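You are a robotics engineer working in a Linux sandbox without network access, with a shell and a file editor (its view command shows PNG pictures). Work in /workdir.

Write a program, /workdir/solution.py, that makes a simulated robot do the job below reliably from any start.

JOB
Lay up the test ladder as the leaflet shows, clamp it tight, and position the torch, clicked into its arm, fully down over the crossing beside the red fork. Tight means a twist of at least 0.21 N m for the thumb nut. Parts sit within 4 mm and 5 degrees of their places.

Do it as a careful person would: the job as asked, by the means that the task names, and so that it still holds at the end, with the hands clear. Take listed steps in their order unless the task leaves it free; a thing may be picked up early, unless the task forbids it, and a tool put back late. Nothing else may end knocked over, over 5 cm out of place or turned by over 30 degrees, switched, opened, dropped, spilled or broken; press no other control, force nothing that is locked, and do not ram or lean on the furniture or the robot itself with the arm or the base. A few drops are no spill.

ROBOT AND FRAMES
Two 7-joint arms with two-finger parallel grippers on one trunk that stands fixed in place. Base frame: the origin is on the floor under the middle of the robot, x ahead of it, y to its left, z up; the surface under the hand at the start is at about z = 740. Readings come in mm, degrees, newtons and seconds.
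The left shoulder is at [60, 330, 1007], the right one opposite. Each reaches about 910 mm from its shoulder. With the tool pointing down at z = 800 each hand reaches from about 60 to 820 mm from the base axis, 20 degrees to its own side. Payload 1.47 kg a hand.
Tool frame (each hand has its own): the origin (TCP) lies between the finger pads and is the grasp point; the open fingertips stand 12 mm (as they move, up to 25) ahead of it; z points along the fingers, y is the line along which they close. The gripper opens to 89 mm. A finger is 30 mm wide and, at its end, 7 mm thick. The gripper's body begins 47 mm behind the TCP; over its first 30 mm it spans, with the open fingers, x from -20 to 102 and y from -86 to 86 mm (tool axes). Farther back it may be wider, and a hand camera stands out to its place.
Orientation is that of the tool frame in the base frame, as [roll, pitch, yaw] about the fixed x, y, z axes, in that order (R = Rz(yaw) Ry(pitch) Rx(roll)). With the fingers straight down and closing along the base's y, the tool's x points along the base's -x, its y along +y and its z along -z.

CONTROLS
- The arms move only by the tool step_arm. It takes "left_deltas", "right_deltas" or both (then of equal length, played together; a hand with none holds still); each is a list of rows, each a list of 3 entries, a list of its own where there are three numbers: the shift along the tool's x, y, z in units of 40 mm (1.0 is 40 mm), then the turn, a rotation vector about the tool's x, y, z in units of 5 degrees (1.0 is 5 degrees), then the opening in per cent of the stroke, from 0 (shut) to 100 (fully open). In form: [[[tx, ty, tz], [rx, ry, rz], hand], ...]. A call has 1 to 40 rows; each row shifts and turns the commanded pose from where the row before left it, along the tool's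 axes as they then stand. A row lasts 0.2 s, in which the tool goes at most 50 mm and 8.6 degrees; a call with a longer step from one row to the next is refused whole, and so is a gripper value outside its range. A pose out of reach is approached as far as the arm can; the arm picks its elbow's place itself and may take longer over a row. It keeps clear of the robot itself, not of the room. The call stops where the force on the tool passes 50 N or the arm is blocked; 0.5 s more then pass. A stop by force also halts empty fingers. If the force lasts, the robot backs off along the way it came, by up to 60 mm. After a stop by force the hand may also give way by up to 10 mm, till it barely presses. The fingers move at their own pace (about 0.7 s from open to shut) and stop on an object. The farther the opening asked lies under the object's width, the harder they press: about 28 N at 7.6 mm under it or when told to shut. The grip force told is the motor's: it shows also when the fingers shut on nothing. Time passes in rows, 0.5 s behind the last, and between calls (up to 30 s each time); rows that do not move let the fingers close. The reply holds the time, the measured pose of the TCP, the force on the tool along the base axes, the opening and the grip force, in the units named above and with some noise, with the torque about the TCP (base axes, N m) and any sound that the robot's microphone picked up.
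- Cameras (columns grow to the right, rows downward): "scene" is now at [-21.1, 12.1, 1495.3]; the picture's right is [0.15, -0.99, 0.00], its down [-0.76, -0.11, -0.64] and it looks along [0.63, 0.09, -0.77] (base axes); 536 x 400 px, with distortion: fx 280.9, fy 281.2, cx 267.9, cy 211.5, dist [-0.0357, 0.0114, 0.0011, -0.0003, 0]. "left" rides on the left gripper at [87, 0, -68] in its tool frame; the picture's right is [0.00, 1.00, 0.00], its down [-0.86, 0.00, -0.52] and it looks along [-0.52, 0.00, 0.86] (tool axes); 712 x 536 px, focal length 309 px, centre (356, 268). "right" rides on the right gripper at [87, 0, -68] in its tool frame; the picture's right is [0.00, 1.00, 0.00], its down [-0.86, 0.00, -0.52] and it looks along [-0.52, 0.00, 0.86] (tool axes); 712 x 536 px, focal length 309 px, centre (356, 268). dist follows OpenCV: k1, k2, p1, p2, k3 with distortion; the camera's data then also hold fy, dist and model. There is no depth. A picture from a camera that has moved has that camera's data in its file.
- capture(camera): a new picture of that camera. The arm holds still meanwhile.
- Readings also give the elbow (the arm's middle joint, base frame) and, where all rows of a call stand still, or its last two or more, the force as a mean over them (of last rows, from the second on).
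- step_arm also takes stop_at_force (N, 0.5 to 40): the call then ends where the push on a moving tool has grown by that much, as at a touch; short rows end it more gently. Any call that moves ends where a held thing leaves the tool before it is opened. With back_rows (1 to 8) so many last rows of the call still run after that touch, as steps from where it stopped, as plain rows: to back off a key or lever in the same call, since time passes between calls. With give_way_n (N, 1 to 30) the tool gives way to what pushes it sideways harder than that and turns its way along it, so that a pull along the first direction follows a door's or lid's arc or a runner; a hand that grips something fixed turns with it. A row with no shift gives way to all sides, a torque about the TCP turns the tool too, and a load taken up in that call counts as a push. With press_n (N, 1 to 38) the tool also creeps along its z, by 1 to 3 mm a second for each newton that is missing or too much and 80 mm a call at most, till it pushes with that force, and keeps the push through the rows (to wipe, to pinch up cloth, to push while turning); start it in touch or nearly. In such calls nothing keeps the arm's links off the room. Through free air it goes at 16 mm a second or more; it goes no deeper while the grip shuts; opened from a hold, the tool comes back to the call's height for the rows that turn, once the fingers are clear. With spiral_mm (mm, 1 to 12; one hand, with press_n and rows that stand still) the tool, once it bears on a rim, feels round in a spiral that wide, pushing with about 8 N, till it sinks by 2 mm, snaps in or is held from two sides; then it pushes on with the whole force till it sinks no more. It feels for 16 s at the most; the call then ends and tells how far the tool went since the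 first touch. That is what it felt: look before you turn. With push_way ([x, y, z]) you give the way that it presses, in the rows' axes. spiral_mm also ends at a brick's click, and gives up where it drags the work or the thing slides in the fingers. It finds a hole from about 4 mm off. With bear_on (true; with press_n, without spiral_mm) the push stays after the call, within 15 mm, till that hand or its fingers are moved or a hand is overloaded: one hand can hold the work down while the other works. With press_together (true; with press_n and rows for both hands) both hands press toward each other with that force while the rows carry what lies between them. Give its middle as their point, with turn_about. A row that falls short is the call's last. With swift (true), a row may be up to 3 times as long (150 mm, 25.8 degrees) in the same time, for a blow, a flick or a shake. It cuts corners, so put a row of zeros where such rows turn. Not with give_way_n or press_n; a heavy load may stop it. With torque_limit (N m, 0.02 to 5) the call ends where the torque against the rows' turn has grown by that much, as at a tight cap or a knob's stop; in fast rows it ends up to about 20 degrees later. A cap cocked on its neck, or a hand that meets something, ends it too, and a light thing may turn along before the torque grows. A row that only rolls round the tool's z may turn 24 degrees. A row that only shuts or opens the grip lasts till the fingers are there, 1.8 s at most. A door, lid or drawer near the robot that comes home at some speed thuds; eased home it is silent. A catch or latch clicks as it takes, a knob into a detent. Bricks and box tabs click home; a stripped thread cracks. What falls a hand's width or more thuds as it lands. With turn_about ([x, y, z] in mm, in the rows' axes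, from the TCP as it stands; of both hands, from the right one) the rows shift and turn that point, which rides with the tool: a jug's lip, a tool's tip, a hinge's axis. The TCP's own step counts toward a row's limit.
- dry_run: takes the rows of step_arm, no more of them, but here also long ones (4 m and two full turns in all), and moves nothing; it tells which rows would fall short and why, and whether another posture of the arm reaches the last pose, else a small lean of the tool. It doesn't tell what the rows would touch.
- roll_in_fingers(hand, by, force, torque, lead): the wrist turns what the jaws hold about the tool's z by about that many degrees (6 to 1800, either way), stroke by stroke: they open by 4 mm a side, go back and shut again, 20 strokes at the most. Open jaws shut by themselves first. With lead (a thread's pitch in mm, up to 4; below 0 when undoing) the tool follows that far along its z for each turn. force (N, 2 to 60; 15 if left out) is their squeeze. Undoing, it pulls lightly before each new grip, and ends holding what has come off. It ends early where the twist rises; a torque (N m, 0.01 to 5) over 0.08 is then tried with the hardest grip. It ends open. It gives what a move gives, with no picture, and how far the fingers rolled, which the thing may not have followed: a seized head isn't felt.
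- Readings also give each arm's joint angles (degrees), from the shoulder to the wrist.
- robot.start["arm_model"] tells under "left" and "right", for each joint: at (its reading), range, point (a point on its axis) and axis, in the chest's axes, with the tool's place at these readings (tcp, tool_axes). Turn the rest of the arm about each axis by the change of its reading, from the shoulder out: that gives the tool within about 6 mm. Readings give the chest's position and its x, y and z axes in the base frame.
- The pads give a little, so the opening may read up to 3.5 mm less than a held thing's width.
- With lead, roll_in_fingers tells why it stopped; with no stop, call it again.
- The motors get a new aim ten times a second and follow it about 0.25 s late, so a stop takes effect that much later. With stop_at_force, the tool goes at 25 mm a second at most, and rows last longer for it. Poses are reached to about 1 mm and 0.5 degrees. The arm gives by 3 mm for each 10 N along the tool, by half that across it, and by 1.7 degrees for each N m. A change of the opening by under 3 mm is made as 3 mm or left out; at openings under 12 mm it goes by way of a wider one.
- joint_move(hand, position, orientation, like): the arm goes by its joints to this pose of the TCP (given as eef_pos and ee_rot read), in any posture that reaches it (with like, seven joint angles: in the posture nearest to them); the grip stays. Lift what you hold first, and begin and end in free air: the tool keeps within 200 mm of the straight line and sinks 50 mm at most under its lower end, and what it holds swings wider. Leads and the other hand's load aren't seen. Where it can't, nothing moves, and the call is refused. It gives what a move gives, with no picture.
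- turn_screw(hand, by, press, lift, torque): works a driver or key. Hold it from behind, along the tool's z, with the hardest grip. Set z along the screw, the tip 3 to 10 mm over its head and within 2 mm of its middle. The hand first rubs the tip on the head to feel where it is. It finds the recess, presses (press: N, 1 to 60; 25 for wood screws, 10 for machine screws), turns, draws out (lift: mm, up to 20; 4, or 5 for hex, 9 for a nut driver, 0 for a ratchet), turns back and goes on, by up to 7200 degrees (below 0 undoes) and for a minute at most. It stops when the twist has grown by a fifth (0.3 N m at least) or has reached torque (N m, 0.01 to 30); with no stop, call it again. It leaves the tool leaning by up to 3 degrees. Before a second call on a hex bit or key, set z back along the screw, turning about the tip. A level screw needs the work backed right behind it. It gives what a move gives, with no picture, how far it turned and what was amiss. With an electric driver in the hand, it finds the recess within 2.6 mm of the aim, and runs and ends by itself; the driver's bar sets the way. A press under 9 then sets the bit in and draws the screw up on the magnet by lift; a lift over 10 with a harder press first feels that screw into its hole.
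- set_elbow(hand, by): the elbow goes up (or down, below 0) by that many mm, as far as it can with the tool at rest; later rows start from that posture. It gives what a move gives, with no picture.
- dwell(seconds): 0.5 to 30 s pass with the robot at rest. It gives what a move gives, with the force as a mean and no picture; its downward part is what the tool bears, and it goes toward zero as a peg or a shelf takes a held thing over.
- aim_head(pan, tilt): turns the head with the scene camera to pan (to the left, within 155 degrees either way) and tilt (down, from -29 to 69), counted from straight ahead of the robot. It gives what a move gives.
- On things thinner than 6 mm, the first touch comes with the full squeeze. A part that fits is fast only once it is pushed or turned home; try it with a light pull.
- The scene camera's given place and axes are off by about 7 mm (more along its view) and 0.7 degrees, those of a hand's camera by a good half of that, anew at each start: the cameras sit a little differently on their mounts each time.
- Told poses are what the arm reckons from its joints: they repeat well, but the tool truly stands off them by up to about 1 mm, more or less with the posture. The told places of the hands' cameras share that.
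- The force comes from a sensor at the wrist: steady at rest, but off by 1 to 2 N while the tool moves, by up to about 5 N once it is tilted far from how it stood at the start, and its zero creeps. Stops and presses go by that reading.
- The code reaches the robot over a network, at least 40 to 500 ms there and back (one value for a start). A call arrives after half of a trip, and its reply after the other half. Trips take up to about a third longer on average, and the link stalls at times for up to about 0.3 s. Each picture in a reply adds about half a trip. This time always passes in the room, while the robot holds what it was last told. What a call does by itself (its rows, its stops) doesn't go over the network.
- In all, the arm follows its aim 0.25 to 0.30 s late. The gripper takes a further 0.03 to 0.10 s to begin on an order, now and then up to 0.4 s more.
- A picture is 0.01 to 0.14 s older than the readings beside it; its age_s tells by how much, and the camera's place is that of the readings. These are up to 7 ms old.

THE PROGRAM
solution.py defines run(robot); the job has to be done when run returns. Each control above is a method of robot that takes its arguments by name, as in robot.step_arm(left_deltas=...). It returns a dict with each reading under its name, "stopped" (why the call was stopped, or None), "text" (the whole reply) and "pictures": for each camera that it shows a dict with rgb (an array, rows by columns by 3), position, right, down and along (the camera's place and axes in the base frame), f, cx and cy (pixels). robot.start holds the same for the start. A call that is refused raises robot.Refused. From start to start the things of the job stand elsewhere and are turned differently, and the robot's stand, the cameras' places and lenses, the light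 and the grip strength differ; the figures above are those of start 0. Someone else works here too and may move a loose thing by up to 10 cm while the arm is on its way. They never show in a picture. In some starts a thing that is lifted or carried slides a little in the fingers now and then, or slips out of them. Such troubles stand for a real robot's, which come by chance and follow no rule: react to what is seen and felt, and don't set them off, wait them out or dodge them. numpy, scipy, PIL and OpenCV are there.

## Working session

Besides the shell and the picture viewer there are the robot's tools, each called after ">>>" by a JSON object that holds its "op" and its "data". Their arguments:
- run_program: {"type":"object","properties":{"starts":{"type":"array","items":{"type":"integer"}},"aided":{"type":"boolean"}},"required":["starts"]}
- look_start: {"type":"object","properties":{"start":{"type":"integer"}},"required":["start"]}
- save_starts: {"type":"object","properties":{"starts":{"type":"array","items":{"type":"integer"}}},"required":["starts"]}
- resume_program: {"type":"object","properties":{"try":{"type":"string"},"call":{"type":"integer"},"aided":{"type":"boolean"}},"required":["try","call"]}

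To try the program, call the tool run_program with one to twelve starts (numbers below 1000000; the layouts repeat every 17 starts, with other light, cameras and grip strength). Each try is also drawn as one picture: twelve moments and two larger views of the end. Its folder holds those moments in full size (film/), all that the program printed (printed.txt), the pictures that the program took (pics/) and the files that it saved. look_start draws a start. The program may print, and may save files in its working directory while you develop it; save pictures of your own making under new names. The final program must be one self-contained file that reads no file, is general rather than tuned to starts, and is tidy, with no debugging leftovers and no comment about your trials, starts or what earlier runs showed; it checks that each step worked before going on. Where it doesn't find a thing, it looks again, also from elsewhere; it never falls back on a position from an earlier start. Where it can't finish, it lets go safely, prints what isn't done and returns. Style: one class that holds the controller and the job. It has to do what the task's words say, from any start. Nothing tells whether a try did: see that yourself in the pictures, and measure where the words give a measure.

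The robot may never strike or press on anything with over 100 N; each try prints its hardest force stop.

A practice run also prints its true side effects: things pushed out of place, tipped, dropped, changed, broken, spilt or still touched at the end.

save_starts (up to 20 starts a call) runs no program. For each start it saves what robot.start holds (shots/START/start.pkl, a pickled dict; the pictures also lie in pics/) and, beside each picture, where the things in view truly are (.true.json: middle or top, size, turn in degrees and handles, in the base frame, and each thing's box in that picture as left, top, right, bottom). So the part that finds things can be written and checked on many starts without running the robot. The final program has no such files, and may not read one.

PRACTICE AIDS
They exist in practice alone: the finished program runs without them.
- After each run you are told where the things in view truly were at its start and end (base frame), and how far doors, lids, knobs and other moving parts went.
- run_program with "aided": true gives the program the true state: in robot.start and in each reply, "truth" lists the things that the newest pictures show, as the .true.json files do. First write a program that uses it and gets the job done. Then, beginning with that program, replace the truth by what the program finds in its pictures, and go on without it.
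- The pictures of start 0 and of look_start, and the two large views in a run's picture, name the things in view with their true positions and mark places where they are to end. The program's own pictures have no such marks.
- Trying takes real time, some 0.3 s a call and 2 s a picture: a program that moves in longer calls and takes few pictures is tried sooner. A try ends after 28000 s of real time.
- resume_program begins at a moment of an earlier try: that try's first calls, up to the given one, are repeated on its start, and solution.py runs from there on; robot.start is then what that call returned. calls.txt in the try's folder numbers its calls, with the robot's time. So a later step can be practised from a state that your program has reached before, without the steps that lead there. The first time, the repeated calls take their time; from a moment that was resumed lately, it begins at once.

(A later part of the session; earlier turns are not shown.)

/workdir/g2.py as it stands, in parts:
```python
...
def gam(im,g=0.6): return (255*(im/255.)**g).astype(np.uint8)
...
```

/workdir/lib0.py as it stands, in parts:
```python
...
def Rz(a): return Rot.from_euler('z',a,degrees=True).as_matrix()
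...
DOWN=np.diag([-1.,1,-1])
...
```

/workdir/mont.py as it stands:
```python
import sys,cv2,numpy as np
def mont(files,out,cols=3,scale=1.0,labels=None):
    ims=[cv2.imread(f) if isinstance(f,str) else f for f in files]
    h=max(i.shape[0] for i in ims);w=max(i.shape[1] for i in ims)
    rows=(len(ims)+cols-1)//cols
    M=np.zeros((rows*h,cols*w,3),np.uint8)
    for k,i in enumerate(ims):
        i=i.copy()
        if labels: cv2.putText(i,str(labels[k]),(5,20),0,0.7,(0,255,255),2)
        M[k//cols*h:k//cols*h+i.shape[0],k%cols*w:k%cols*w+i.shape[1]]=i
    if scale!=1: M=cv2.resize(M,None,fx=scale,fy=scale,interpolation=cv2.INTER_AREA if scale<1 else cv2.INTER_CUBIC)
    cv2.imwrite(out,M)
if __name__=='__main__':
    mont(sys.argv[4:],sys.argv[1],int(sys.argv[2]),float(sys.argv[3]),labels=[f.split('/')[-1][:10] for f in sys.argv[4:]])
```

```bash
cd /workdir
cat > lib1.py <<'E'
from lib0 import *
CX=-471.2
class D:
    def __init__(s,robot,O):
        s.r=robot; s.last=robot.start; s.O=np.array([*O,0.]); s.grip={h:100 for h in ('left','right')}
        s.cmd={h:s.meas(h) for h in ('left','right')}
    def meas(s,h):
        return np.array(s.last[h+'_eef_pos'],float), Rot.from_euler('xyz',s.last[h+'_ee_rot'],degrees=True).as_matrix()
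    def pol(s,a,r,z): return s.O+[CX+r*np.cos(np.radians(a)),r*np.sin(np.radians(a)),z]
    def log(s,h,tag=''):
        L=s.last; q,Q=s.meas(h)
        print(tag,h[0],np.round(q-s.O,1),'e',np.round(q-s.cmd[h][0],1),'F',L[h+'_ft_force'],'T',L[h+'_ft_torque'],'gap',L[h+'_finger_gap'],L[h+'_finger_force'],(L['stopped'] or '')[:90],*[f'{k}:{v}' for k,v in L.items() if not k.startswith(('left','right','chest','head','time','text','stopped','pictures','truth'))])
    def move(s,h,p=None,R=None,gap=None,step=40,ang=8,log=None,pad=0,**k):
        p0,R0=s.cmd[h]; p=p0 if p is None else np.array(p,float); R=R0 if R is None else R
        if gap is not None: s.grip[h]=min(100,gap/0.889)
        rv=Rot.from_matrix(R0.T@R).as_rotvec(degrees=True)
        n=int(max(1,np.ceil(np.linalg.norm(p-p0)/step),np.ceil(np.linalg.norm(rv)/ang)))
        rows=[];Rc=R0
        for i in range(n):
            rows.append([list(Rc.T@(p-p0)/n/40),list(rv/n/5),s.grip[h]]); Rc=Rc@Rot.from_rotvec(rv/n,degrees=True).as_matrix()
        rows+=[[[0,0,0],[0,0,0],s.grip[h]]]*pad
        for i in range(0,len(rows),40):
            s.last=s.r.step_arm(**{h+'_deltas':rows[i:i+40]},**k)
            if s.last['stopped']: break
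        s.cmd[h]=(p,R)
        bad=np.linalg.norm(s.meas(h)[0]-p)>3
        if log is not None or s.last['stopped'] or bad: s.log(h,log or '')
        if s.last['stopped'] or bad or 'press_n' in k or 'give_way_n' in k: s.cmd[h]=(s.meas(h)[0],R if not bad else s.meas(h)[1])
        return s.last
    def z(s,h,z,**k): return s.move(h,[*s.cmd[h][0][:2],z],**k)
    def over(s,h,p,R,z=880,gap=None):
        s.z(h,max(z,s.cmd[h][0][2])); s.move(h,[p[0],p[1],s.cmd[h][0][2]],R,gap=gap)
    def cap(s,c):
        r=s.r.capture(camera=c); s.truth=r.get('truth'); return r['pictures'][c]
    def show(s,name,near=None,d=60):
        T=s.truth['things'] if isinstance(s.truth,dict) else s.truth
        for t in T:
            if name in t['name'] and (near is None or np.linalg.norm(np.array(t['centre'][:2])-near[:2])<d): print('   TRUE',t['name'],np.round(np.array(t['centre'])-s.O,1),t['yaw'],t.get('tilt'),t.get('foot_top_z'))
E
cat > solution.py <<'E'
import sys; sys.path.insert(0,'/workdir')
from lib1 import *
def run(robot):
    c=D(robot,(495.6,28.2))
    c.move('left',[400,400,1000],Rz(60)@DOWN)
    h='right'
    # nut off the plate
    R=Rz(-30)@DOWN
    c.over(h,[498,19],R,1000,gap=42); c.z(h,789); c.move(h,gap=0,log='nut'); c.z(h,850,log='lifted'); c.cap(h); c.show('nut')
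    c.over(h,[320,-20],R,850); c.z(h,780); c.z(h,760,step=2,stop_at_force=4,log='down'); c.move(h,gap=42); c.z(h,850)
    def pin(h,P,a,r,R,R2,off=(0,0),z=850):
        c.over(h,P,R,z,gap=26); c.z(h,P[2]+30); c.move(h,gap=0,log='pin'); c.z(h,850,log='lifted'); c.cap(h); c.show('pin',np.array(P))
        T=c.pol(a,r,0)+[*off,0]
        c.over(h,T,R2,z); c.z(h,820); c.z(h,792,step=2,stop_at_force=5,log='ins')
        if c.meas(h)[0][2]>802:
            c.move(h,pad=3,press_n=10,spiral_mm=5,log='spiral'); print(c.last['text'][-400:])
        c.cap(h); c.show('pin',T)
        c.move(h,gap=26); c.z(h,860); c.cap(h); c.show('pin',T,30)
    pin(h,[669,-22,763],-13.75,485,R,R)
    pin(h,[600,17,763],-13.75,425,Rz(-90)@DOWN,R,(2.5,1))
    c.z(h,1000); c.move(h,[400,-350,1000],Rz(-60)@DOWN)
    h='left'; R=Rz(30)@DOWN
    pin(h,[635,75,765],13.75,485,R,R,(1.5,0))
    c.z(h,1000); c.move(h,[400,400,1000],Rz(60)@DOWN)
    h='right'; R=Rz(180.1)@DOWN
    c.move(h,[400,-350,1000],Rz(-120)@DOWN)
    c.move(h,[550,-200,1000],Rz(-170)@DOWN)
    c.move(h,[649,-233,1000],Rz(-170)@DOWN); c.cap(h); c.cap('scene')
E
```

```text
(no output)
```

>>> {"op": "run_program", "data": {"starts": [8], "aided": true}}

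```text
start 8: the program ran to its end; ended at 111 s after 66 calls; force stops 0; side effects: none; picture: runs/008_start8/film.png
truly, at the start (base frame, mm): locating pin middle [600.0, 17.0, 763.0], turned 33.0 degrees; locating pin middle [649.0, -233.0, 763.0], turned 124.0 degrees; locating pin middle [669.0, -22.0, 763.0], turned -120.0 degrees; locating pin middle [635.0, 75.0, 765.0], turned -90.0 degrees; long curved bar middle [523.0, 465.0, 754.0], turned -178.0 degrees; short curved bar middle [490.0, 358.0, 759.0], turned 0.0 degrees; ladder rung middle [341.0, -394.0, 756.0], turned 1.0 degrees; ladder rung middle [372.0, -373.0, 756.0], turned 1.0 degrees; ladder rung middle [412.0, -382.0, 756.0], turned 8.0 degrees; ladder rung middle [453.0, -390.0, 756.0], turned 0.0 degrees; ladder rung middle [494.0, -377.0, 756.0], turned -1.0 degrees; ladder rung middle [533.0, -383.0, 756.0], turned 1.0 degrees; ladder rung middle [663.0, -390.0, 744.0], turned 23.0 degrees; clamp strap middle [490.0, 296.0, 757.0], turned 0.0 degrees; thumb nut middle [498.0, 19.0, 768.0], turned 71.0 degrees; thumb nut middle [709.0, -178.0, 748.0], turned -82.0 degrees
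truly, at the end (base frame, mm): locating pin middle [601.0, 27.0, 747.0], turned 180.0 degrees; locating pin middle [649.0, -233.0, 763.0], turned 124.0 degrees; locating pin middle [494.0, -85.0, 767.0], turned -119.0 degrees; locating pin middle [495.0, 145.0, 767.0], turned -89.0 degrees; long curved bar middle [523.0, 465.0, 754.0], turned -178.0 degrees; short curved bar middle [490.0, 358.0, 759.0], turned 0.0 degrees; ladder rung middle [341.0, -394.0, 756.0], turned 1.0 degrees; ladder rung middle [372.0, -373.0, 756.0], turned 1.0 degrees; ladder rung middle [412.0, -382.0, 756.0], turned 8.0 degrees; ladder rung middle [453.0, -390.0, 756.0], turned 0.0 degrees; ladder rung middle [494.0, -377.0, 756.0], turned -1.0 degrees; ladder rung middle [533.0, -383.0, 756.0], turned 1.0 degrees; ladder rung middle [663.0, -390.0, 744.0], turned 23.0 degrees; clamp strap middle [490.0, 296.0, 757.0], turned 0.0 degrees; thumb nut middle [320.0, -20.0, 748.0], turned 71.0 degrees; thumb nut middle [709.0, -178.0, 748.0], turned -82.0 degrees
and bears again, or is held from two sides; the com the right tool went since the first touch:[-3.7, 1.7, -16.6]
0.9, -174.0, 1248.0]
right joints allow a turn about the tool's z of: [340.0, -50.0]
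the right tool went since the first touch: [-3.7, 1.7, -16.6]
chest position: [-0.0, 0.0, 1007.1]
chest axes: [[1.0, 0.0, 0.0], [0.0, 1.0, 0.0], [0.0, 0.0, 1.0]]
head pan, tilt: [3.7, 53.4]
stopped in row 4 (right hand): it sank and bears again, or is held from two sides; the commanded pose is now the measured one
   TRUE locating pin [  -1.6 -113.2  767. ] -119.0 0 [744.0, 790.0]
   TRUE locating pin [  -1.6 -113.2  767. ] -119.0 0 [744.0, 790.0]
pin r [104.8 -10.5 793.6] e [0.4 0.7 0.6] F [0.4, 0.1, -0.1] T [-0.04, 0.03, 0.0] gap 14.0 28.2 
lifted r [104.9 -10.8 850.6] e [0.5 0.4 0.6] F [-0.2, 0.3, -0.1] T [-0.07, -0.04, -0.01] gap 0.0 22.7 stopped in row 2 (right hand): the held thing left the tool; the commanded pose is now the
   TRUE locating pin [109.4  -1.2 747. ] 180.0 90 [737.0, 757.0]
ins r [-56.6 -99.6 792.5] e [-0.7  0.4  0.5] F [0.0, 0.4, 0.2] T [-0.08, 0.0, 0.0] gap 0.0 22.6 
   TRUE locating pin [  -1.6 -113.2  767. ] -119.0 0 [744.0, 790.0]
pin l [138.6  45.9 795.7] e [-0.8 -0.9  0.7] F [-0.5, 0.5, 0.2] T [-0.04, -0.05, 0.0] gap 14.0 27.7 
lifted l [138.4  46.7 850. ] e [-1.  -0.1  0. ] F [-0.3, 0.1, -0.4] T [-0.01, -0.05, 0.0] gap 14.0 28.0 
   TRUE locating pin [105.4  -1.2 747. ] 180.0 90 [740.0, 754.0]
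   TRUE locating pin [139.4  46.8 820. ] -90.0 0 [796.0, 843.0]
ins l [  1.7 115.3 813.7] e [ 0.3  0.  21.7] F [-0.3, 0.5, 0.0] T [-0.07, -0.05, 0.01] gap 14.0 27.8 stopped in row 5 (left hand): the force on the tool changed by as much as was asked; the c
spiral l [ -1.5 117.7 797. ] e [ -3.2   2.4 -16.7] F [-0.6, -0.1, 0.5] T [-0.05, -0.08, 0.01] gap 14.0 28.4 stopped in row 4 (left hand): it sank and bears again, or is held from two sides; the comm the left tool went since the first touch:[-3.1, 2.4, -16.6]
: [6.0, -510.8, 1237.0]
left joints allow a turn about the tool's z of: [90.0, -340.0]
the left tool went since the first touch: [-3.1, 2.4, -16.6]
chest position: [-0.0, 0.0, 1007.1]
chest axes: [[1.0, 0.0, 0.0], [0.0, 1.0, 0.0], [0.0, 0.0, 1.0]]
head pan, tilt: [3.7, 53.4]
stopped in row 4 (left hand): it sank and bears again, or is held from two sides; the commanded pose is now the measured one
   TRUE locating pin [ -1.6 117.8 767. ] -89.0 0 [744.0, 790.0]
   TRUE locating pin [-6.000e-01  1.168e+02  7.670e+02] -89.0 0 [744.0, 790.0]
```

```bash
cd /workdir; head -8 runs/008_start8/printed.txt | cut -c1-220; ls runs/008_start8/pics/*.png | xargs -n1 basename | tr '\n' ' '; python3 -c "
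import cv2,glob
from mont import *
from g2 import gam
fs=sorted(glob.glob('runs/008_start8/pics/*t.png'))[2:]
L=[f[-13:-6] for f in fs]
r=lambda f:gam(cv2.rotate(cv2.imread(f),cv2.ROTATE_180),0.7)[20:400,156:556]
k=(0,1,2,3,4,7,8,9)
mont([r(fs[i]) for i in k],'v/a.png',4,1,[L[i] for i in k])
"
```

```text
nut r [  2.6  -9.2 788.9] e [ 0.2  0.  -0.1] F [0.0, -0.1, -0.4] T [-0.03, 0.03, -0.01] gap 28.8 27.8 
lifted r [  1.9  -8.9 850.1] e [-0.5  0.3  0.1] F [-0.2, 0.4, -1.0] T [-0.07, -0.03, -0.01] gap 28.8 27.8 
   TRUE thumb nut [  2.4  -8.2 830. ] 71.0 1 [821.0, 839.0]
   TRUE thumb nut [ 213.4 -206.2  748. ] -82.0 0 [740.0, 757.0]
down r [-175.9  -48.   768.5] e [-0.3  0.2  8.5] F [0.0, -0.3, 0.2] T [0.01, 0.01, 0.0] gap 28.4 28.4 stopped in row 8 (right hand): the force on the tool changed by as much as was asked; the 
pin r [173.6 -49.3 793.9] e [0.2 0.9 0.9] F [-0.1, 0.1, -0.3] T [-0.02, -0.02, 0.0] gap 14.0 28.1 
lifted r [173.3 -49.2 850.2] e [-0.1  1.   0.2] F [-0.1, 0.3, -0.6] T [-0.06, -0.01, -0.01] gap 14.0 28.2 
   TRUE locating pin [174.4 -48.2 820. ] -120.0 1 [797.0, 843.0]
000_left.png 000_right.png 000_scene.png 009_right.png 024_right.png 032_right.png 035_right.png 043_right.png 049_right.png 053_right.png 063_left.png 071_left.png 074_left.png 082_right.png 083_scene.png 
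```

View /workdir/v/a.png

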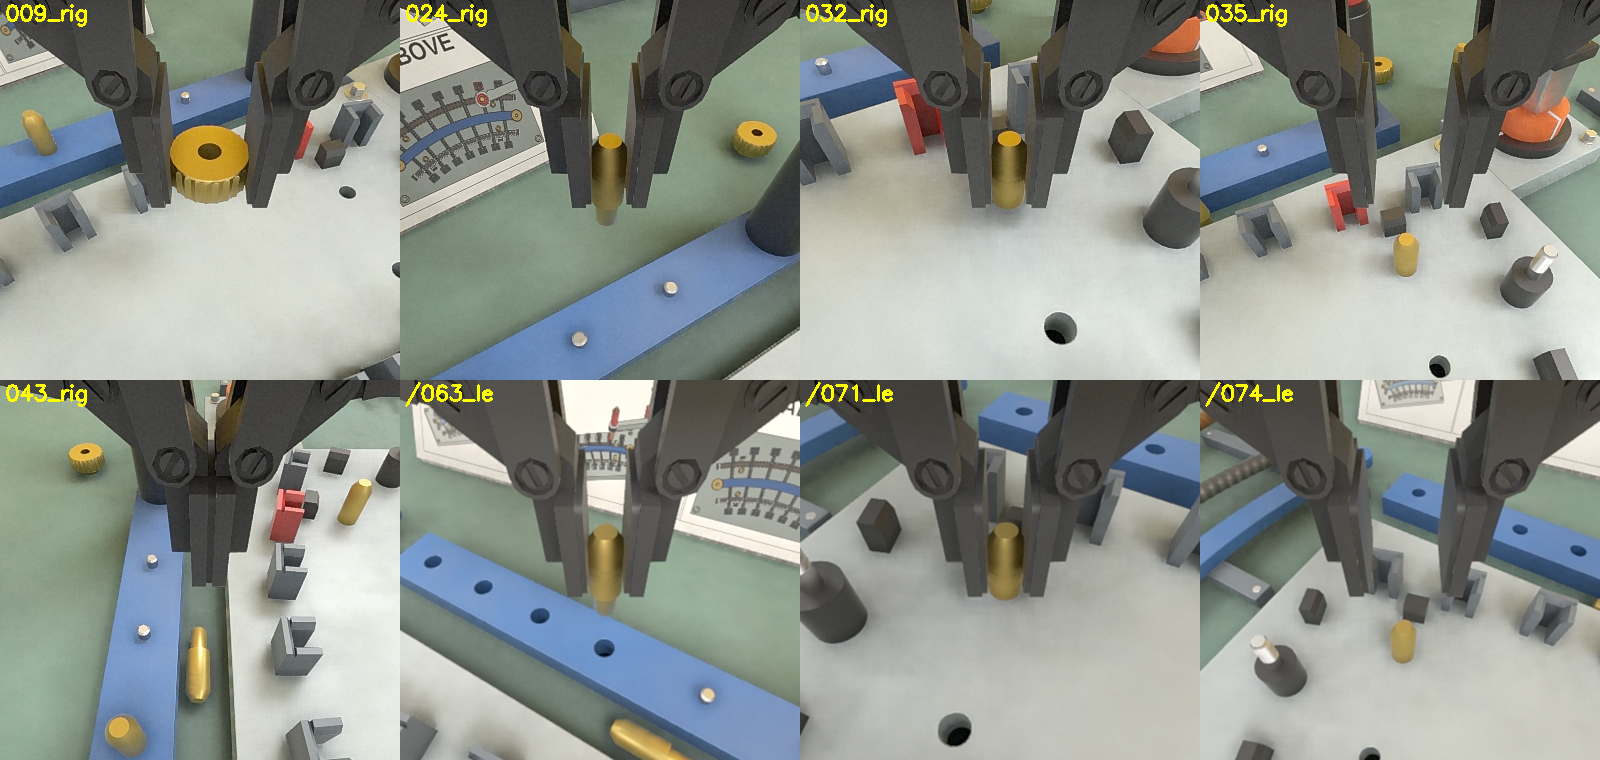

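```bash
cd /workdir
cat > solution.py <<'E'
import sys; sys.path.insert(0,'/workdir')
from lib1 import *
Y=lambda a: Rz(a)@DOWN
def run(robot):
    c=D(robot,(494.1,130))
    h='left'
    def turn(h,*ys):
        for y in ys: c.move(h,None,Y(y))
    turn('left',90)
    def nut(h,P,Q,R):
        c.over(h,P,R,850,gap=42); c.z(h,789); c.move(h,gap=0); c.over(h,Q,R,850); c.z(h,780); c.z(h,760,step=2,stop_at_force=4); c.move(h,gap=42); c.z(h,850)
    nut(h,[464,216],[320,280],Y(90)); nut(h,[474,50],[320,200],Y(90))
    def pin(h,P,a,r,R,R2,z=850):
        c.over(h,P,R,z,gap=26); c.z(h,P[2]+30); c.move(h,gap=0); c.z(h,850)
        T=c.pol(a,r,0)
        c.over(h,T,R2,z); c.z(h,820); c.z(h,792,step=2,stop_at_force=5,log='ins')
        if c.meas(h)[0][2]>802: c.move(h,pad=3,press_n=10,spiral_mm=5,log='spiral')
        c.move(h,gap=26); c.z(h,860)
    pin(h,[343,105,763],-13.75,425,Y(90),Y(90))
    pin(h,[599,156,763],-13.75,485,Y(60),Y(90))
    pin(h,[698,284,763],13.75,485,Y(90),Y(90))
    def bar(P,r):
        c.over(h,P,Y(179),860,gap=28); c.move(h,None,Y(180)); c.z(h,779.5,log='at'); c.move(h,gap=0,log='bar'); c.z(h,860,pad=2,log='lifted'); c.cap(h); c.show('bar',np.array(P))
        T=c.pol(0,r,0); c.over(h,T,Y(90),860); c.z(h,822); c.cap(h); c.show('bar',T); c.z(h,783,step=2,stop_at_force=8,log='ins'); c.move(h,gap=20); c.z(h,860); c.cap(h); c.show('bar',T)
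    bar([490,530],500); bar([490,470],410)
    c.z(h,950); c.move(h,[400,500,950],Y(179))
    h='right'; turn(h,-90,-179,-270)
    R=[(326,-256,-2),(372,-258,-7),(408,-284,0),(444,-292,-5),(489,-282,6),(538,-287,-11)]
    for (x,y,w),a in zip(R,(16.5,11,5.5,0,-5.5,-11)):
        c.over(h,[x,y],Y(90+w),1000,gap=22); c.z(h,775); c.move(h,gap=0,log='rung'); c.z(h,1000,pad=2,log='lifted')
        T=c.pol(a,455,0); c.move(h,[420,0,1000],Y(180+a)); c.move(h,[*T[:2],830]); c.cap(h); c.show('rung',T,20); c.z(h,812);c.z(h,792,step=2,stop_at_force=6,log='ins'); c.move(h,gap=18); c.z(h,850); c.cap(h); c.show('rung',T,20)
        c.move(h,[420,0,1000])
    c.move(h,[400,-330,1000],Y(-150))
    h='left'; P=[490,411]
    c.over(h,P,Y(180),860,gap=36); c.z(h,779.5,log='at'); c.move(h,gap=0,log='strap'); c.z(h,860,pad=2,log='lifted'); c.cap(h); c.show('strap')
    T=c.pol(0,455,0); c.over(h,T,Y(90),860); c.z(h,840); c.cap(h); c.show('strap'); c.cap('scene')
E
```

```text
(no output)
```

>>> {"op": "run_program", "data": {"starts": [10], "aided": true}}

```text
start 10: the program ran to its end; ended at 296 s after 185 calls; force stops 0; side effects: wl strap is still touched; picture: runs/009_start10/film.png
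truly, at the start (base frame, mm): locating pin middle [599.0, 156.0, 763.0], turned 153.0 degrees; locating pin middle [343.0, 105.0, 763.0], turned -24.0 degrees; locating pin middle [698.0, 284.0, 763.0], turned -173.0 degrees; locating pin middle [746.0, -76.0, 763.0], turned 25.0 degrees; long curved bar middle [490.0, 515.0, 759.0], turned 0.0 degrees; short curved bar middle [490.0, 458.0, 759.0], turned 0.0 degrees; ladder rung middle [326.0, -256.0, 756.0], turned -2.0 degrees; ladder rung middle [372.0, -258.0, 756.0], turned -7.0 degrees; ladder rung middle [408.0, -284.0, 756.0], turned 0.0 degrees; ladder rung middle [444.0, -292.0, 756.0], turned -5.0 degrees; ladder rung middle [489.0, -282.0, 756.0], turned 6.0 degrees; ladder rung middle [619.0, -257.0, 744.0], turned -2.0 degrees; ladder rung middle [538.0, -287.0, 756.0], turned -11.0 degrees; clamp strap middle [490.0, 396.0, 757.0], turned 0.0 degrees; thumb nut middle [474.0, 50.0, 768.0], turned -155.0 degrees; thumb nut middle [464.0, 216.0, 768.0], turned 151.0 degrees
truly, at the end (base frame, mm): locating pin middle [494.0, 14.0, 767.0], turned -177.0 degrees; locating pin middle [436.0, 28.0, 767.0], turned -25.0 degrees; locating pin middle [494.0, 245.0, 767.0], turned -173.0 degrees; locating pin middle [746.0, -76.0, 763.0], turned 25.0 degrees; long curved bar middle [508.0, 129.0, 767.0], turned -90.0 degrees; short curved bar middle [421.0, 129.0, 767.0], turned -90.0 degrees; ladder rung middle [460.0, 260.0, 778.0], turned 106.0 degrees; ladder rung middle [471.0, 216.0, 778.0], turned 101.0 degrees; ladder rung middle [477.0, 174.0, 778.0], turned 96.0 degrees; ladder rung middle [479.0, 130.0, 778.0], turned 90.0 degrees; ladder rung middle [476.0, 87.0, 778.0], turned 84.0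 degrees; ladder rung middle [619.0, -257.0, 744.0], turned -2.0 degrees; ladder rung middle [471.0, 43.0, 778.0], turned 79.0 degrees; clamp strap middle [462.0, 129.0, 818.0], turned -90.0 degrees; thumb nut middle [319.0, 201.0, 748.0], turned -155.0 degrees; thumb nut middle [320.0, 279.0, 748.0], turned 152.0 degrees
4.6] e [ 0.1  0.8 -0.4] F [-0.3, 0.1, 0.2] T [-0.02, -0.07, 0.02] gap 8.0 27.9 
lifted r [ -86.8 -413.1  999.2] e [-0.7  0.9 -0.8] F [-0.2, 0.1, -1.1] T [-0.01, -0.02, 0.0] gap 8.0 27.9 
   TRUE ladder rung [-18.1  46.  811. ] 96.0 0 [807.0, 815.0]
ins r [-17.9  43.4 801.4] e [ 0.4 -0.2  9.4] F [-0.7, -2.7, -0.8] T [-0.02, -0.03, 0.02] gap 8.0 27.9 stopped in row 8 (right hand): the force on the tool changed by as much as was asked; the 
   TRUE ladder rung [-17.1  44.  778. ] 96.0 0 [774.0, 782.0]
rung r [ -49.8 -420.5  775.4] e [0.3 1.5 0.4] F [-0.1, -0.2, -0.2] T [0.03, 0.01, 0.0] gap 8.0 27.6 
lifted r [ -49.4 -420.8 1000.1] e [0.7 1.2 0.1] F [-0.1, 0.0, -0.7] T [-0.01, 0.0, 0.0] gap 8.0 28.1 
   TRUE ladder rung [-15.1   3.  811. ] 90.0 1 [806.0, 815.0]
ins r [-15.7   1.1 804.9] e [ 0.5  1.1 12.9] F [-0.5, -0.6, 0.1] T [-0.04, 0.02, 0.06] gap 8.0 28.1 stopped in row 7 (right hand): the force on the tool changed by as much as was asked; the 
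   TRUE ladder rung [-15.1   0.  778. ] 90.0 0 [774.0, 782.0]
rung r [  -4.1 -411.5  775.4] e [1.  0.5 0.4] F [-0.2, 0.0, 0.0] T [0.01, -0.03, 0.01] gap 8.0 27.9 
lifted r [  -3.7 -411.4 1000.8] e [1.4 0.6 0.8] F [-0.2, -0.2, -0.6] T [0.03, -0.03, 0.0] gap 8.0 27.8 
   TRUE ladder rung [-18.1 -43.  811. ] 85.0 0 [807.0, 815.0]
ins r [-17.8 -43.8 797.5] e [ 0.5 -0.2  5.5] F [-0.1, -0.7, -0.1] T [0.01, -0.04, -0.03] gap 8.0 28.4 stopped in row 9 (right hand): the force on the tool changed by as much as was asked; the 
   TRUE ladder rung [-18.1 -43.  778. ] 84.0 0 [774.0, 782.0]
rung r [  45.1 -416.2  774.6] e [ 1.2  0.8 -0.4] F [-0.1, -0.1, 0.0] T [0.04, 0.01, 0.0] gap 8.0 28.2 
lifted r [  45.4 -416.2  999.6] e [ 1.5  0.8 -0.4] F [0.3, -0.1, -0.8] T [0.02, 0.04, 0.0] gap 8.0 27.7 
   TRUE ladder rung [-23.1 -86.  811. ] 79.0 0 [806.0, 815.0]
ins r [-24.8 -86.4 803.8] e [-0.2  0.4 11.8] F [0.1, -1.6, 0.1] T [0.03, -0.01, -0.09] gap 8.0 28.3 stopped in row 7 (right hand): the force on the tool changed by as much as was asked; the 
   TRUE ladder rung [-23.1 -87.  778. ] 79.0 0 [774.0, 782.0]
at l [ -4.7 280.7 780.3] e [-0.6 -0.3  0.8] F [-0.1, 0.2, 0.4] T [-0.03, 0.02, -0.01] gap 35.9 0.0 
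strap l [ -3.  279.5 779.7] e [ 1.1 -1.5  0.2] F [-0.2, 0.1, 0.2] T [0.01, -0.12, -0.01] gap 22.9 27.8 
lifted l [ -3.3 279.9 860.5] e [ 0.8 -1.1  0.5] F [0.2, 0.3, -1.7] T [-0.01, 0.06, -0.02] gap 22.9 27.9 
   TRUE clamp strap [ -3.1 265.  838. ] 0.0 0 [833.0, 843.0]
   TRUE clamp strap [-32.1  -1.  818. ] -90.0 0 [812.0, 824.0]
```

```bash
cd /workdir; head -32 runs/009_start10/printed.txt | cut -c1-170; tail -3 runs/009_start10/calls.txt; python3 -c "
import cv2,glob
from mont import *
from g2 import gam
fs=sorted(glob.glob('runs/009_start10/pics/*t.png'))[2:]
L=[f[-13:-6] for f in fs]; print(L)
r=lambda f:gam(cv2.rotate(cv2.imread(f),cv2.ROTATE_180),0.8)
k=(0,1,12,13,-2,-1)
mont([r(fs[i]) for i in k],'v/a.png',3,0.75,[L[i] for i in k])
"
```

```text
 l [-174.   150.1  769.1] e [0.1 0.1 9.1] F [0.2, 0.1, -0.5] T [-0.02, 0.02, 0.01] gap 28.8 28.2 stopped in row 8 (left hand): the force on the tool changed by as much as
 l [-174.5   70.2  769.2] e [-0.4  0.2  9.2] F [-0.2, 0.1, 0.4] T [-0.01, 0.01, 0.0] gap 28.3 28.2 stopped in row 7 (left hand): the force on the tool changed by as much 
ins l [ -58.5 -101.2  797.4] e [-0.1 -0.2  5.4] F [0.0, 0.1, 0.3] T [0.0, -0.02, 0.0] gap 14.1 28.1 stopped in row 14 (left hand): the force on the tool changed by as muc
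ins l [   0.  -115.8  797. ] e [ 0.1 -0.5  5. ] F [-0.4, 0.3, 0.3] T [-0.01, -0.03, 0.02] gap 14.1 28.0 stopped in row 14 (left hand): the force on the tool changed by as
ins l [-3.000e-01  1.159e+02  7.971e+02] e [-0.2  0.6  5.1] F [0.4, 0.3, -0.3] T [-0.04, -0.03, 0.0] gap 14.1 28.0 stopped in row 14 (left hand): the force on the tool ch
at l [ -4.7 399.8 778.9] e [-0.6 -0.2 -0.6] F [0.0, 0.0, -0.3] T [-0.03, 0.02, 0.02] gap 28.3 0.1 
bar l [ -4.7 399.8 779.1] e [-0.6 -0.2 -0.4] F [0.1, 0.1, 0.0] T [-0.02, 0.01, 0.07] gap 14.5 27.5 
lifted l [ -4.2 399.5 859.8] e [-0.1 -0.5 -0.2] F [0.0, 0.0, -4.0] T [0.03, 0.01, 0.01] gap 14.5 28.0 
   TRUE long curved bar [ -3.1 385.  839. ] 0.0 0 [832.0, 847.0]
   TRUE long curved bar [ 12.9   0.  802. ] -90.0 0 [794.0, 810.0]
ins l [ 2.880e+01 -1.000e-01  7.872e+02] e [-0.  -0.1  4.2] F [0.2, 0.0, -2.9] T [0.0, -0.04, -0.01] gap 14.5 27.7 stopped in row 20 (left hand): the force on the tool ch
   TRUE long curved bar [ 13.9  -1.  767. ] -90.0 0 [760.0, 774.0]
at l [ -5.6 339.1 779.1] e [-1.5 -0.9 -0.4] F [0.1, -0.2, -0.1] T [0.02, 0.01, 0.01] gap 28.3 0.1 
bar l [ -5.9 339.3 779.2] e [-1.8 -0.7 -0.3] F [-0.3, 0.0, 0.0] T [0.0, -0.12, 0.03] gap 14.5 28.3 
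lifted l [ -6.2 339.9 859.6] e [-2.1 -0.1 -0.4] F [0.0, 0.0, -3.6] T [0.03, 0.02, 0.01] gap 14.5 27.9 
   TRUE short curved bar [ -4.1 328.  839. ] 0.0 0 [832.0, 846.0]
   TRUE short curved bar [-74.1  -2.  801. ] -90.0 0 [793.0, 808.0]
ins l [-6.180e+01  1.000e-01  7.928e+02] e [-0.6  0.1  9.8] F [0.9, 0.6, -3.0] T [-0.09, 0.0, 0.02] gap 14.5 27.6 stopped in row 17 (left hand): the force on the tool cha
   TRUE short curved bar [-73.1  -1.  767. ] -90.0 0 [760.0, 774.0]
rung r [-168.5 -385.4  777.4] e [-0.4  0.6  2.4] F [-1.8, -0.4, 6.8] T [0.04, 0.06, 0.03] gap 8.0 28.3 
lifted r [-168.6 -385.4 1000.6] e [-0.5  0.6  0.6] F [-0.2, 0.4, -0.9] T [-0.06, -0.03, 0.01] gap 8.0 28.0 
   TRUE ladder rung [-34.1 131.  811. ] 107.0 1 [806.0, 815.0]
ins r [-34.3 129.  805.1] e [ 0.6 -0.2 13.1] F [-0.1, 0.0, -0.3] T [-0.08, -0.02, -0.03] gap 8.0 28.0 stopped in row 6 (right hand): the force on the tool changed by as m
   TRUE ladder rung [-34.1 130.  778. ] 106.0 0 [774.0, 782.0]
rung r [-124.1 -387.   777. ] e [-2.  1.  2.] F [0.0, -0.3, 5.1] T [0.05, 0.01, 0.01] gap 8.0 27.7 
lifted r [-123.7 -387.3  999.8] e [-1.6  0.7 -0.2] F [-0.1, 0.1, -0.6] T [-0.01, -0.01, 0.01] gap 8.0 28.3 
   TRUE ladder rung [-23.1  88.  810. ] 101.0 1 [805.0, 814.0]
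ins r [-24.4  86.4 804.2] e [ 0.2 -0.4 12.2] F [-0.4, -0.5, -0.2] T [-0.02, -0.01, 0.05] gap 8.0 28.2 stopped in row 6 (right hand): the force on the tool changed by as m
   TRUE ladder rung [-23.1  86.  778. ] 101.0 0 [774.0, 782.0]
rung r [ -86.  -413.2  774.6] e [ 0.1  0.8 -0.4] F [-0.3, 0.1, 0.2] T [-0.02, -0.07, 0.02] gap 8.0 27.9 
lifted r [ -86.8 -413.1  999.2] e [-0.7  0.9 -0.8] F [-0.2, 0.1, -1.1] T [-0.01, -0.02, 0.0] gap 8.0 27.9 
   TRUE ladder rung [-18.1  46.  811. ] 96.0 0 [807.0, 815.0]
183 295.3 s step_arm
184 295.5 s capture
185 295.8 s capture
['/076_le', '/081_le', '/086_le', '/094_le', '/099_le', '/104_le', '120_rig', '126_rig', '137_rig', '143_rig', '153_rig', '159_rig', '169_rig', '175_rig', '185_rig', '190_rig', '201_rig', '206_rig', '/215_le', '/219_le']
```

View /workdir/v/a.png

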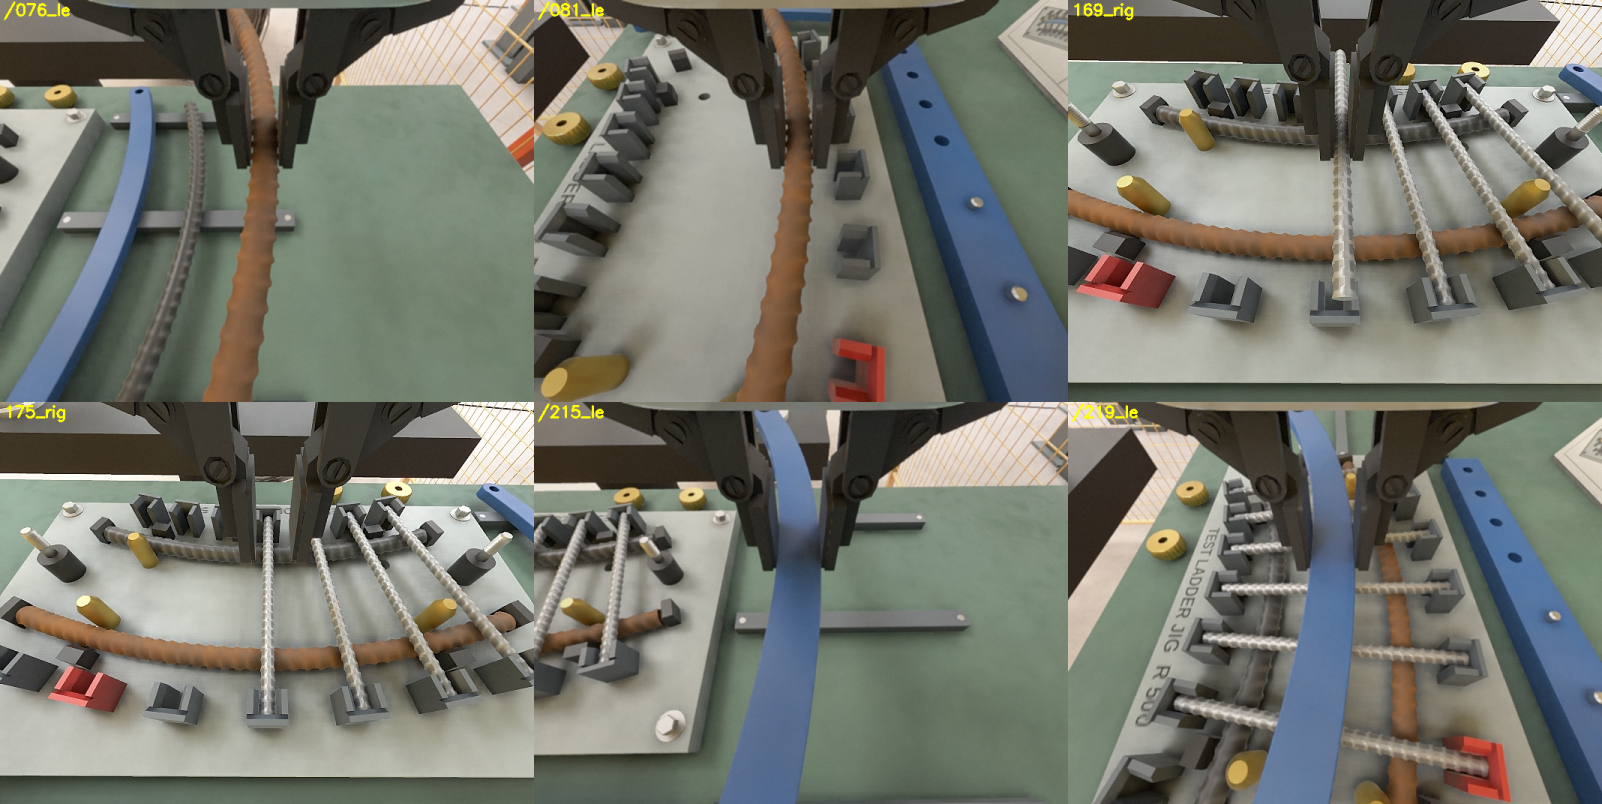

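```bash
cd /workdir
cat > solution.py <<'E'
import sys; sys.path.insert(0,'/workdir')
from lib1 import *
Y=lambda a: Rz(a)@DOWN
def run(robot):
    c=D(robot,(494.1,130)); h='left'; c.grip[h]=0
    T=c.pol(0,455,0); c.move(h,[*T[:2],836],Y(90))
    c.z(h,805,step=2,stop_at_force=5,log='ins'); c.cap(h); c.show('strap')
    if c.meas(h)[0][2]>815:
        c.move(h,pad=3,press_n=10,spiral_mm=4,log='spiral'); c.cap(h); c.show('strap')
    c.move(h,gap=32); c.z(h,860); c.cap(h); c.show('strap')
    for P,a,off in (([320,279],21,(0,0)),([319,201],-21,(1.5,1))):
        c.over(h,P,Y(90),860,gap=42); c.z(h,769); c.move(h,gap=0); c.z(h,860); c.cap(h); c.show('nut',np.array(P))
        T=c.pol(a,455,0)+[*off,0]; c.over(h,T,Y(90),860); c.z(h,840); c.z(h,815,step=2,stop_at_force=4,log='touch'); c.cap(h); c.show('nut',T)
        c.move(h,pad=3,press_n=8,spiral_mm=4,log='spiral'); c.cap(h); c.show('nut',T)
        for i in range(3):
            c.last=robot.roll_in_fingers(hand=h,by=1800,lead=1.25,torque=0.3); c.log(h,'roll'); print(c.last['text'].split('\n')[-4:]); c.cmd[h]=c.meas(h); c.grip[h]=c.last[h+'_finger_gap']/0.889
            c.cap(h); c.show('nut',T)
            if c.meas(h)[0][2]<822.5: break
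        c.move(h,gap=45); c.z(h,870)
    c.cap('scene')
E
```

```text
(no output)
```

>>> {"op": "resume_program", "data": {"try": "009_start10", "call": 183, "aided": true}}

```text
start 10: the program ran to its end; ended at 492 s after 47 calls; force stops 0; side effects: none; picture: runs/010_start10/film.png
truly, at the start (base frame, mm): locating pin middle [599.0, 156.0, 763.0], turned 153.0 degrees; locating pin middle [343.0, 105.0, 763.0], turned -24.0 degrees; locating pin middle [698.0, 284.0, 763.0], turned -173.0 degrees; locating pin middle [746.0, -76.0, 763.0], turned 25.0 degrees; long curved bar middle [490.0, 515.0, 759.0], turned 0.0 degrees; short curved bar middle [490.0, 458.0, 759.0], turned 0.0 degrees; ladder rung middle [326.0, -256.0, 756.0], turned -2.0 degrees; ladder rung middle [372.0, -258.0, 756.0], turned -7.0 degrees; ladder rung middle [408.0, -284.0, 756.0], turned 0.0 degrees; ladder rung middle [444.0, -292.0, 756.0], turned -5.0 degrees; ladder rung middle [489.0, -282.0, 756.0], turned 6.0 degrees; ladder rung middle [619.0, -257.0, 744.0], turned -2.0 degrees; ladder rung middle [538.0, -287.0, 756.0], turned -11.0 degrees; clamp strap middle [490.0, 396.0, 757.0], turned 0.0 degrees; thumb nut middle [474.0, 50.0, 768.0], turned -155.0 degrees; thumb nut middle [464.0, 216.0, 768.0], turned 151.0 degrees
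truly, at the end (base frame, mm): locating pin middle [494.0, 14.0, 767.0], turned -177.0 degrees; locating pin middle [436.0, 28.0, 767.0], turned -25.0 degrees; long curved bar middle [508.0, 129.0, 767.0], turned -90.0 degrees; short curved bar middle [421.0, 129.0, 767.0], turned -90.0 degrees; ladder rung middle [460.0, 260.0, 778.0], turned 106.0 degrees; ladder rung middle [471.0, 216.0, 778.0], turned 101.0 degrees; ladder rung middle [477.0, 174.0, 778.0], turned 96.0 degrees; ladder rung middle [479.0, 130.0, 778.0], turned 90.0 degrees; ladder rung middle [476.0, 87.0, 778.0], turned 84.0 degrees; ladder rung middle [619.0, -257.0, 744.0], turned -2.0 degrees; ladder rung middle [471.0, 43.0, 778.0], turned 79.0 degrees; clamp strap middle [463.0, 130.0, 787.0], turned -90.0 degrees; thumb nut middle [324.0, 140.0, 748.0], turned -156.0 degrees; thumb nut middle [448.0, 293.0, 801.0], turned 97.0 degrees; jig mast middle [555.0, -132.0, 848.0], turned to 0.0 degrees (shut 0.0, open 110.0); jig carriage middle [555.0, -153.0, 897.0], slid to -0.0 (shut 0.0, open 40.0)
truly, parts that move: jig mast turns from 0 (shut) to 110 (open) degrees: 0 at the start, 0 to 0 on the way, 0 at the end; jig carriage slides from 0 (shut) to 40 (open) mm: -0 at the start, -0 to -0 on the way, -0 at the end
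792.0]
   TRUE thumb nut [-174.1  149.   840. ] 152.0 0 [831.0, 848.0]
touch l [-46.2 162.6 827.9] e [ 0.2 -0.5 12.9] F [0.5, -0.1, 0.2] T [0.0, 0.08, -0.02] gap 28.8 27.9 stopped in row 8 (left hand): the force on the tool changed by as much as was asked; the c
   TRUE thumb nut [-46.1 163.  808. ] 152.0 0 [799.0, 816.0]
spiral l [-46.5 162.8 826.1] e [-0.3  0.2 -1.8] F [1.1, 0.1, 0.2] T [0.0, 0.02, -0.07] gap 27.9 27.8 stopped in row 4 (left hand): it sank and bears again, or is held from two sides; the comm the left tool went since the first touch:[-0.3, 0.2, -1.8]
   TRUE thumb nut [-46.1 163.  808. ] 155.0 0 [799.0, 816.0]
roll l [-46.5 162.5 822.8] e [ 0.  -0.3 -3.3] F [0.3, 0.2, 0.0] T [-0.02, 0.07, -0.02] gap 42.0 0.1  fingers rolled:960.0 strokes:6
['chest axes: [[1.0, 0.0, 0.0], [0.0, 1.0, 0.0], [0.0, 0.0, 1.0]]', 'head pan, tilt: [12.9, 56.0]', 'fingers rolled: 960.0', 'strokes: 6']
   TRUE thumb nut [-46.1 163.  805. ] -83.0 0 [796.0, 813.0]
roll l [-46.8 162.6 819.5] e [-0.3  0.1 -3.3] F [0.2, 0.1, 0.0] T [-0.03, 0.06, -0.02] gap 42.0 0.0  fingers rolled:900.0 strokes:6
['chest axes: [[1.0, 0.0, 0.0], [0.0, 1.0, 0.0], [0.0, 0.0, 1.0]]', 'head pan, tilt: [12.9, 56.0]', 'fingers rolled: 900.0', 'strokes: 6']
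   TRUE thumb nut [-46.1 163.  801. ] 97.0 0 [793.0, 810.0]
touch l [ -44.6 -162.1  829.6] e [ 0.3 -0.  14.6] F [0.0, 0.2, 0.4] T [0.0, 0.05, -0.01] gap 0.0 19.9 stopped in row 8 (left hand): the force on the tool changed by as much as was asked; the c
spiral l [ -41.1 -158.7  829.5] e [ 3.5  3.4 -0.1] F [-3.5, 0.0, 7.6] T [-0.09, 0.21, -0.03] gap 0.0 19.3  the left tool went since the first touch:[3.5, 3.7, 0.0]
roll l [ -41.1 -156.8  829.5] e [0.  1.9 0. ] F [0.3, 0.1, 0.2] T [-0.02, 0.09, -0.01] gap 0.0 19.7 the jaws are shut, and hold nothing fingers rolled:0.0 strokes:0
['head pan, tilt: [12.9, 56.0]', 'fingers rolled: 0.0', 'strokes: 0', 'stopped: the jaws are shut, and hold nothing']
roll l [ -41.1 -156.8  829.5] e [0. 0. 0.] F [0.3, 0.1, -0.1] T [-0.04, 0.09, -0.01] gap 0.0 19.9 the jaws are shut, and hold nothing fingers rolled:0.0 strokes:0
['head pan, tilt: [12.9, 56.0]', 'fingers rolled: 0.0', 'strokes: 0', 'stopped: the jaws are shut, and hold nothing']
roll l [ -41.1 -156.8  829.5] e [0. 0. 0.] F [0.3, 0.1, 0.0] T [-0.04, 0.09, -0.01] gap 0.0 19.6 the jaws are shut, and hold nothing fingers rolled:0.0 strokes:0
['head pan, tilt: [12.9, 56.0]', 'fingers rolled: 0.0', 'strokes: 0', 'stopped: the jaws are shut, and hold nothing']
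```

```bash
cd /workdir; head -6 runs/010_start10/printed.txt | cut -c1-250; grep -n "roll\|capture" runs/010_start10/calls.txt | tail -22 | tr '\n' ';'; cat > solution.py <<'E'
import sys; sys.path.insert(0,'/workdir')
from lib1 import *
Y=lambda a: Rz(a)@DOWN
def run(robot):
    c=D(robot,(494.1,130)); h='left'; c.grip[h]=42/.889
    def roll():
        for i in range(6):
            c.last=robot.roll_in_fingers(hand=h,by=1800,lead=1.25,torque=0.3); c.log(h,'roll'); print(c.last['stopped'],c.last[h+'_joint angles'],c.last['time']); c.cmd[h]=c.meas(h); c.grip[h]=c.last[h+'_finger_gap']/0.889
            c.cap(h); c.show('nut',c.meas(h)[0])
            if c.last['stopped']: break
    roll()
    c.move(h,gap=45); c.z(h,870)
    for P,a,off in (([324,140],-21,(1.5,1)),):
        c.over(h,P,Y(90),860,gap=42); c.z(h,769); c.move(h,gap=0); c.z(h,860); c.cap(h); c.show('nut',np.array(P))
        T=c.pol(a,455,0)+[*off,0]; c.over(h,T,Y(90),860); c.z(h,840); c.z(h,815,step=2,stop_at_force=4,log='touch'); c.cap(h); c.show('nut',T)
        c.move(h,pad=3,press_n=8,spiral_mm=4,log='spiral'); c.cap(h); c.show('nut',T)
        roll()
        c.move(h,gap=45); c.z(h,870)
    c.z(h,1000); c.move(h,[400,450,1000],Y(120))
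E
```

```text
ins l [-1.630e+01  2.000e-01  8.101e+02] e [-0.1  0.2  5.1] F [-0.1, 0.2, -2.0] T [-0.02, 0.0, -0.01] gap 22.9 28.5 stopped in row 16 (left hand): the force on the tool changed by as much as was asked; the 
   TRUE clamp strap [-31.1   0.  787. ] -90.0 0 [782.0, 793.0]
   TRUE clamp strap [-31.1   0.  787. ] -90.0 0 [782.0, 792.0]
   TRUE thumb nut [-174.1  149.   840. ] 152.0 0 [831.0, 848.0]
touch l [-46.2 162.6 827.9] e [ 0.2 -0.5 12.9] F [0.5, -0.1, 0.2] T [0.0, 0.08, -0.02] gap 28.8 27.9 stopped in row 8 (left hand): the force on the tool changed by as much as was asked; the c
   TRUE thumb nut [-46.1 163.  808. ] 152.0 0 [799.0, 816.0]
167:167 271.1 s capture;172:172 276.8 s capture;180:180 290.3 s capture;186:186 300.4 s capture;189:189 302.9 s capture;195:195 310.0 s capture;200:200 316.0 s capture;202:202 325.3 s capture;203:203 385.6 s roll_in_fingers;204:204 385.9 s capture;205:205 447.6 s roll_in_fingers;206:206 447.7 s capture;214:214 457.4 s capture;219:219 463.8 s capture;221:221 481.4 s capture;222:222 483.7 s roll_in_fingers;223:223 483.9 s capture;224:224 486.1 s roll_in_fingers;225:225 486.3 s capture;226:226 488.6 s roll_in_fingers;227:227 488.8 s capture;230:230 491.5 s capture;
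```

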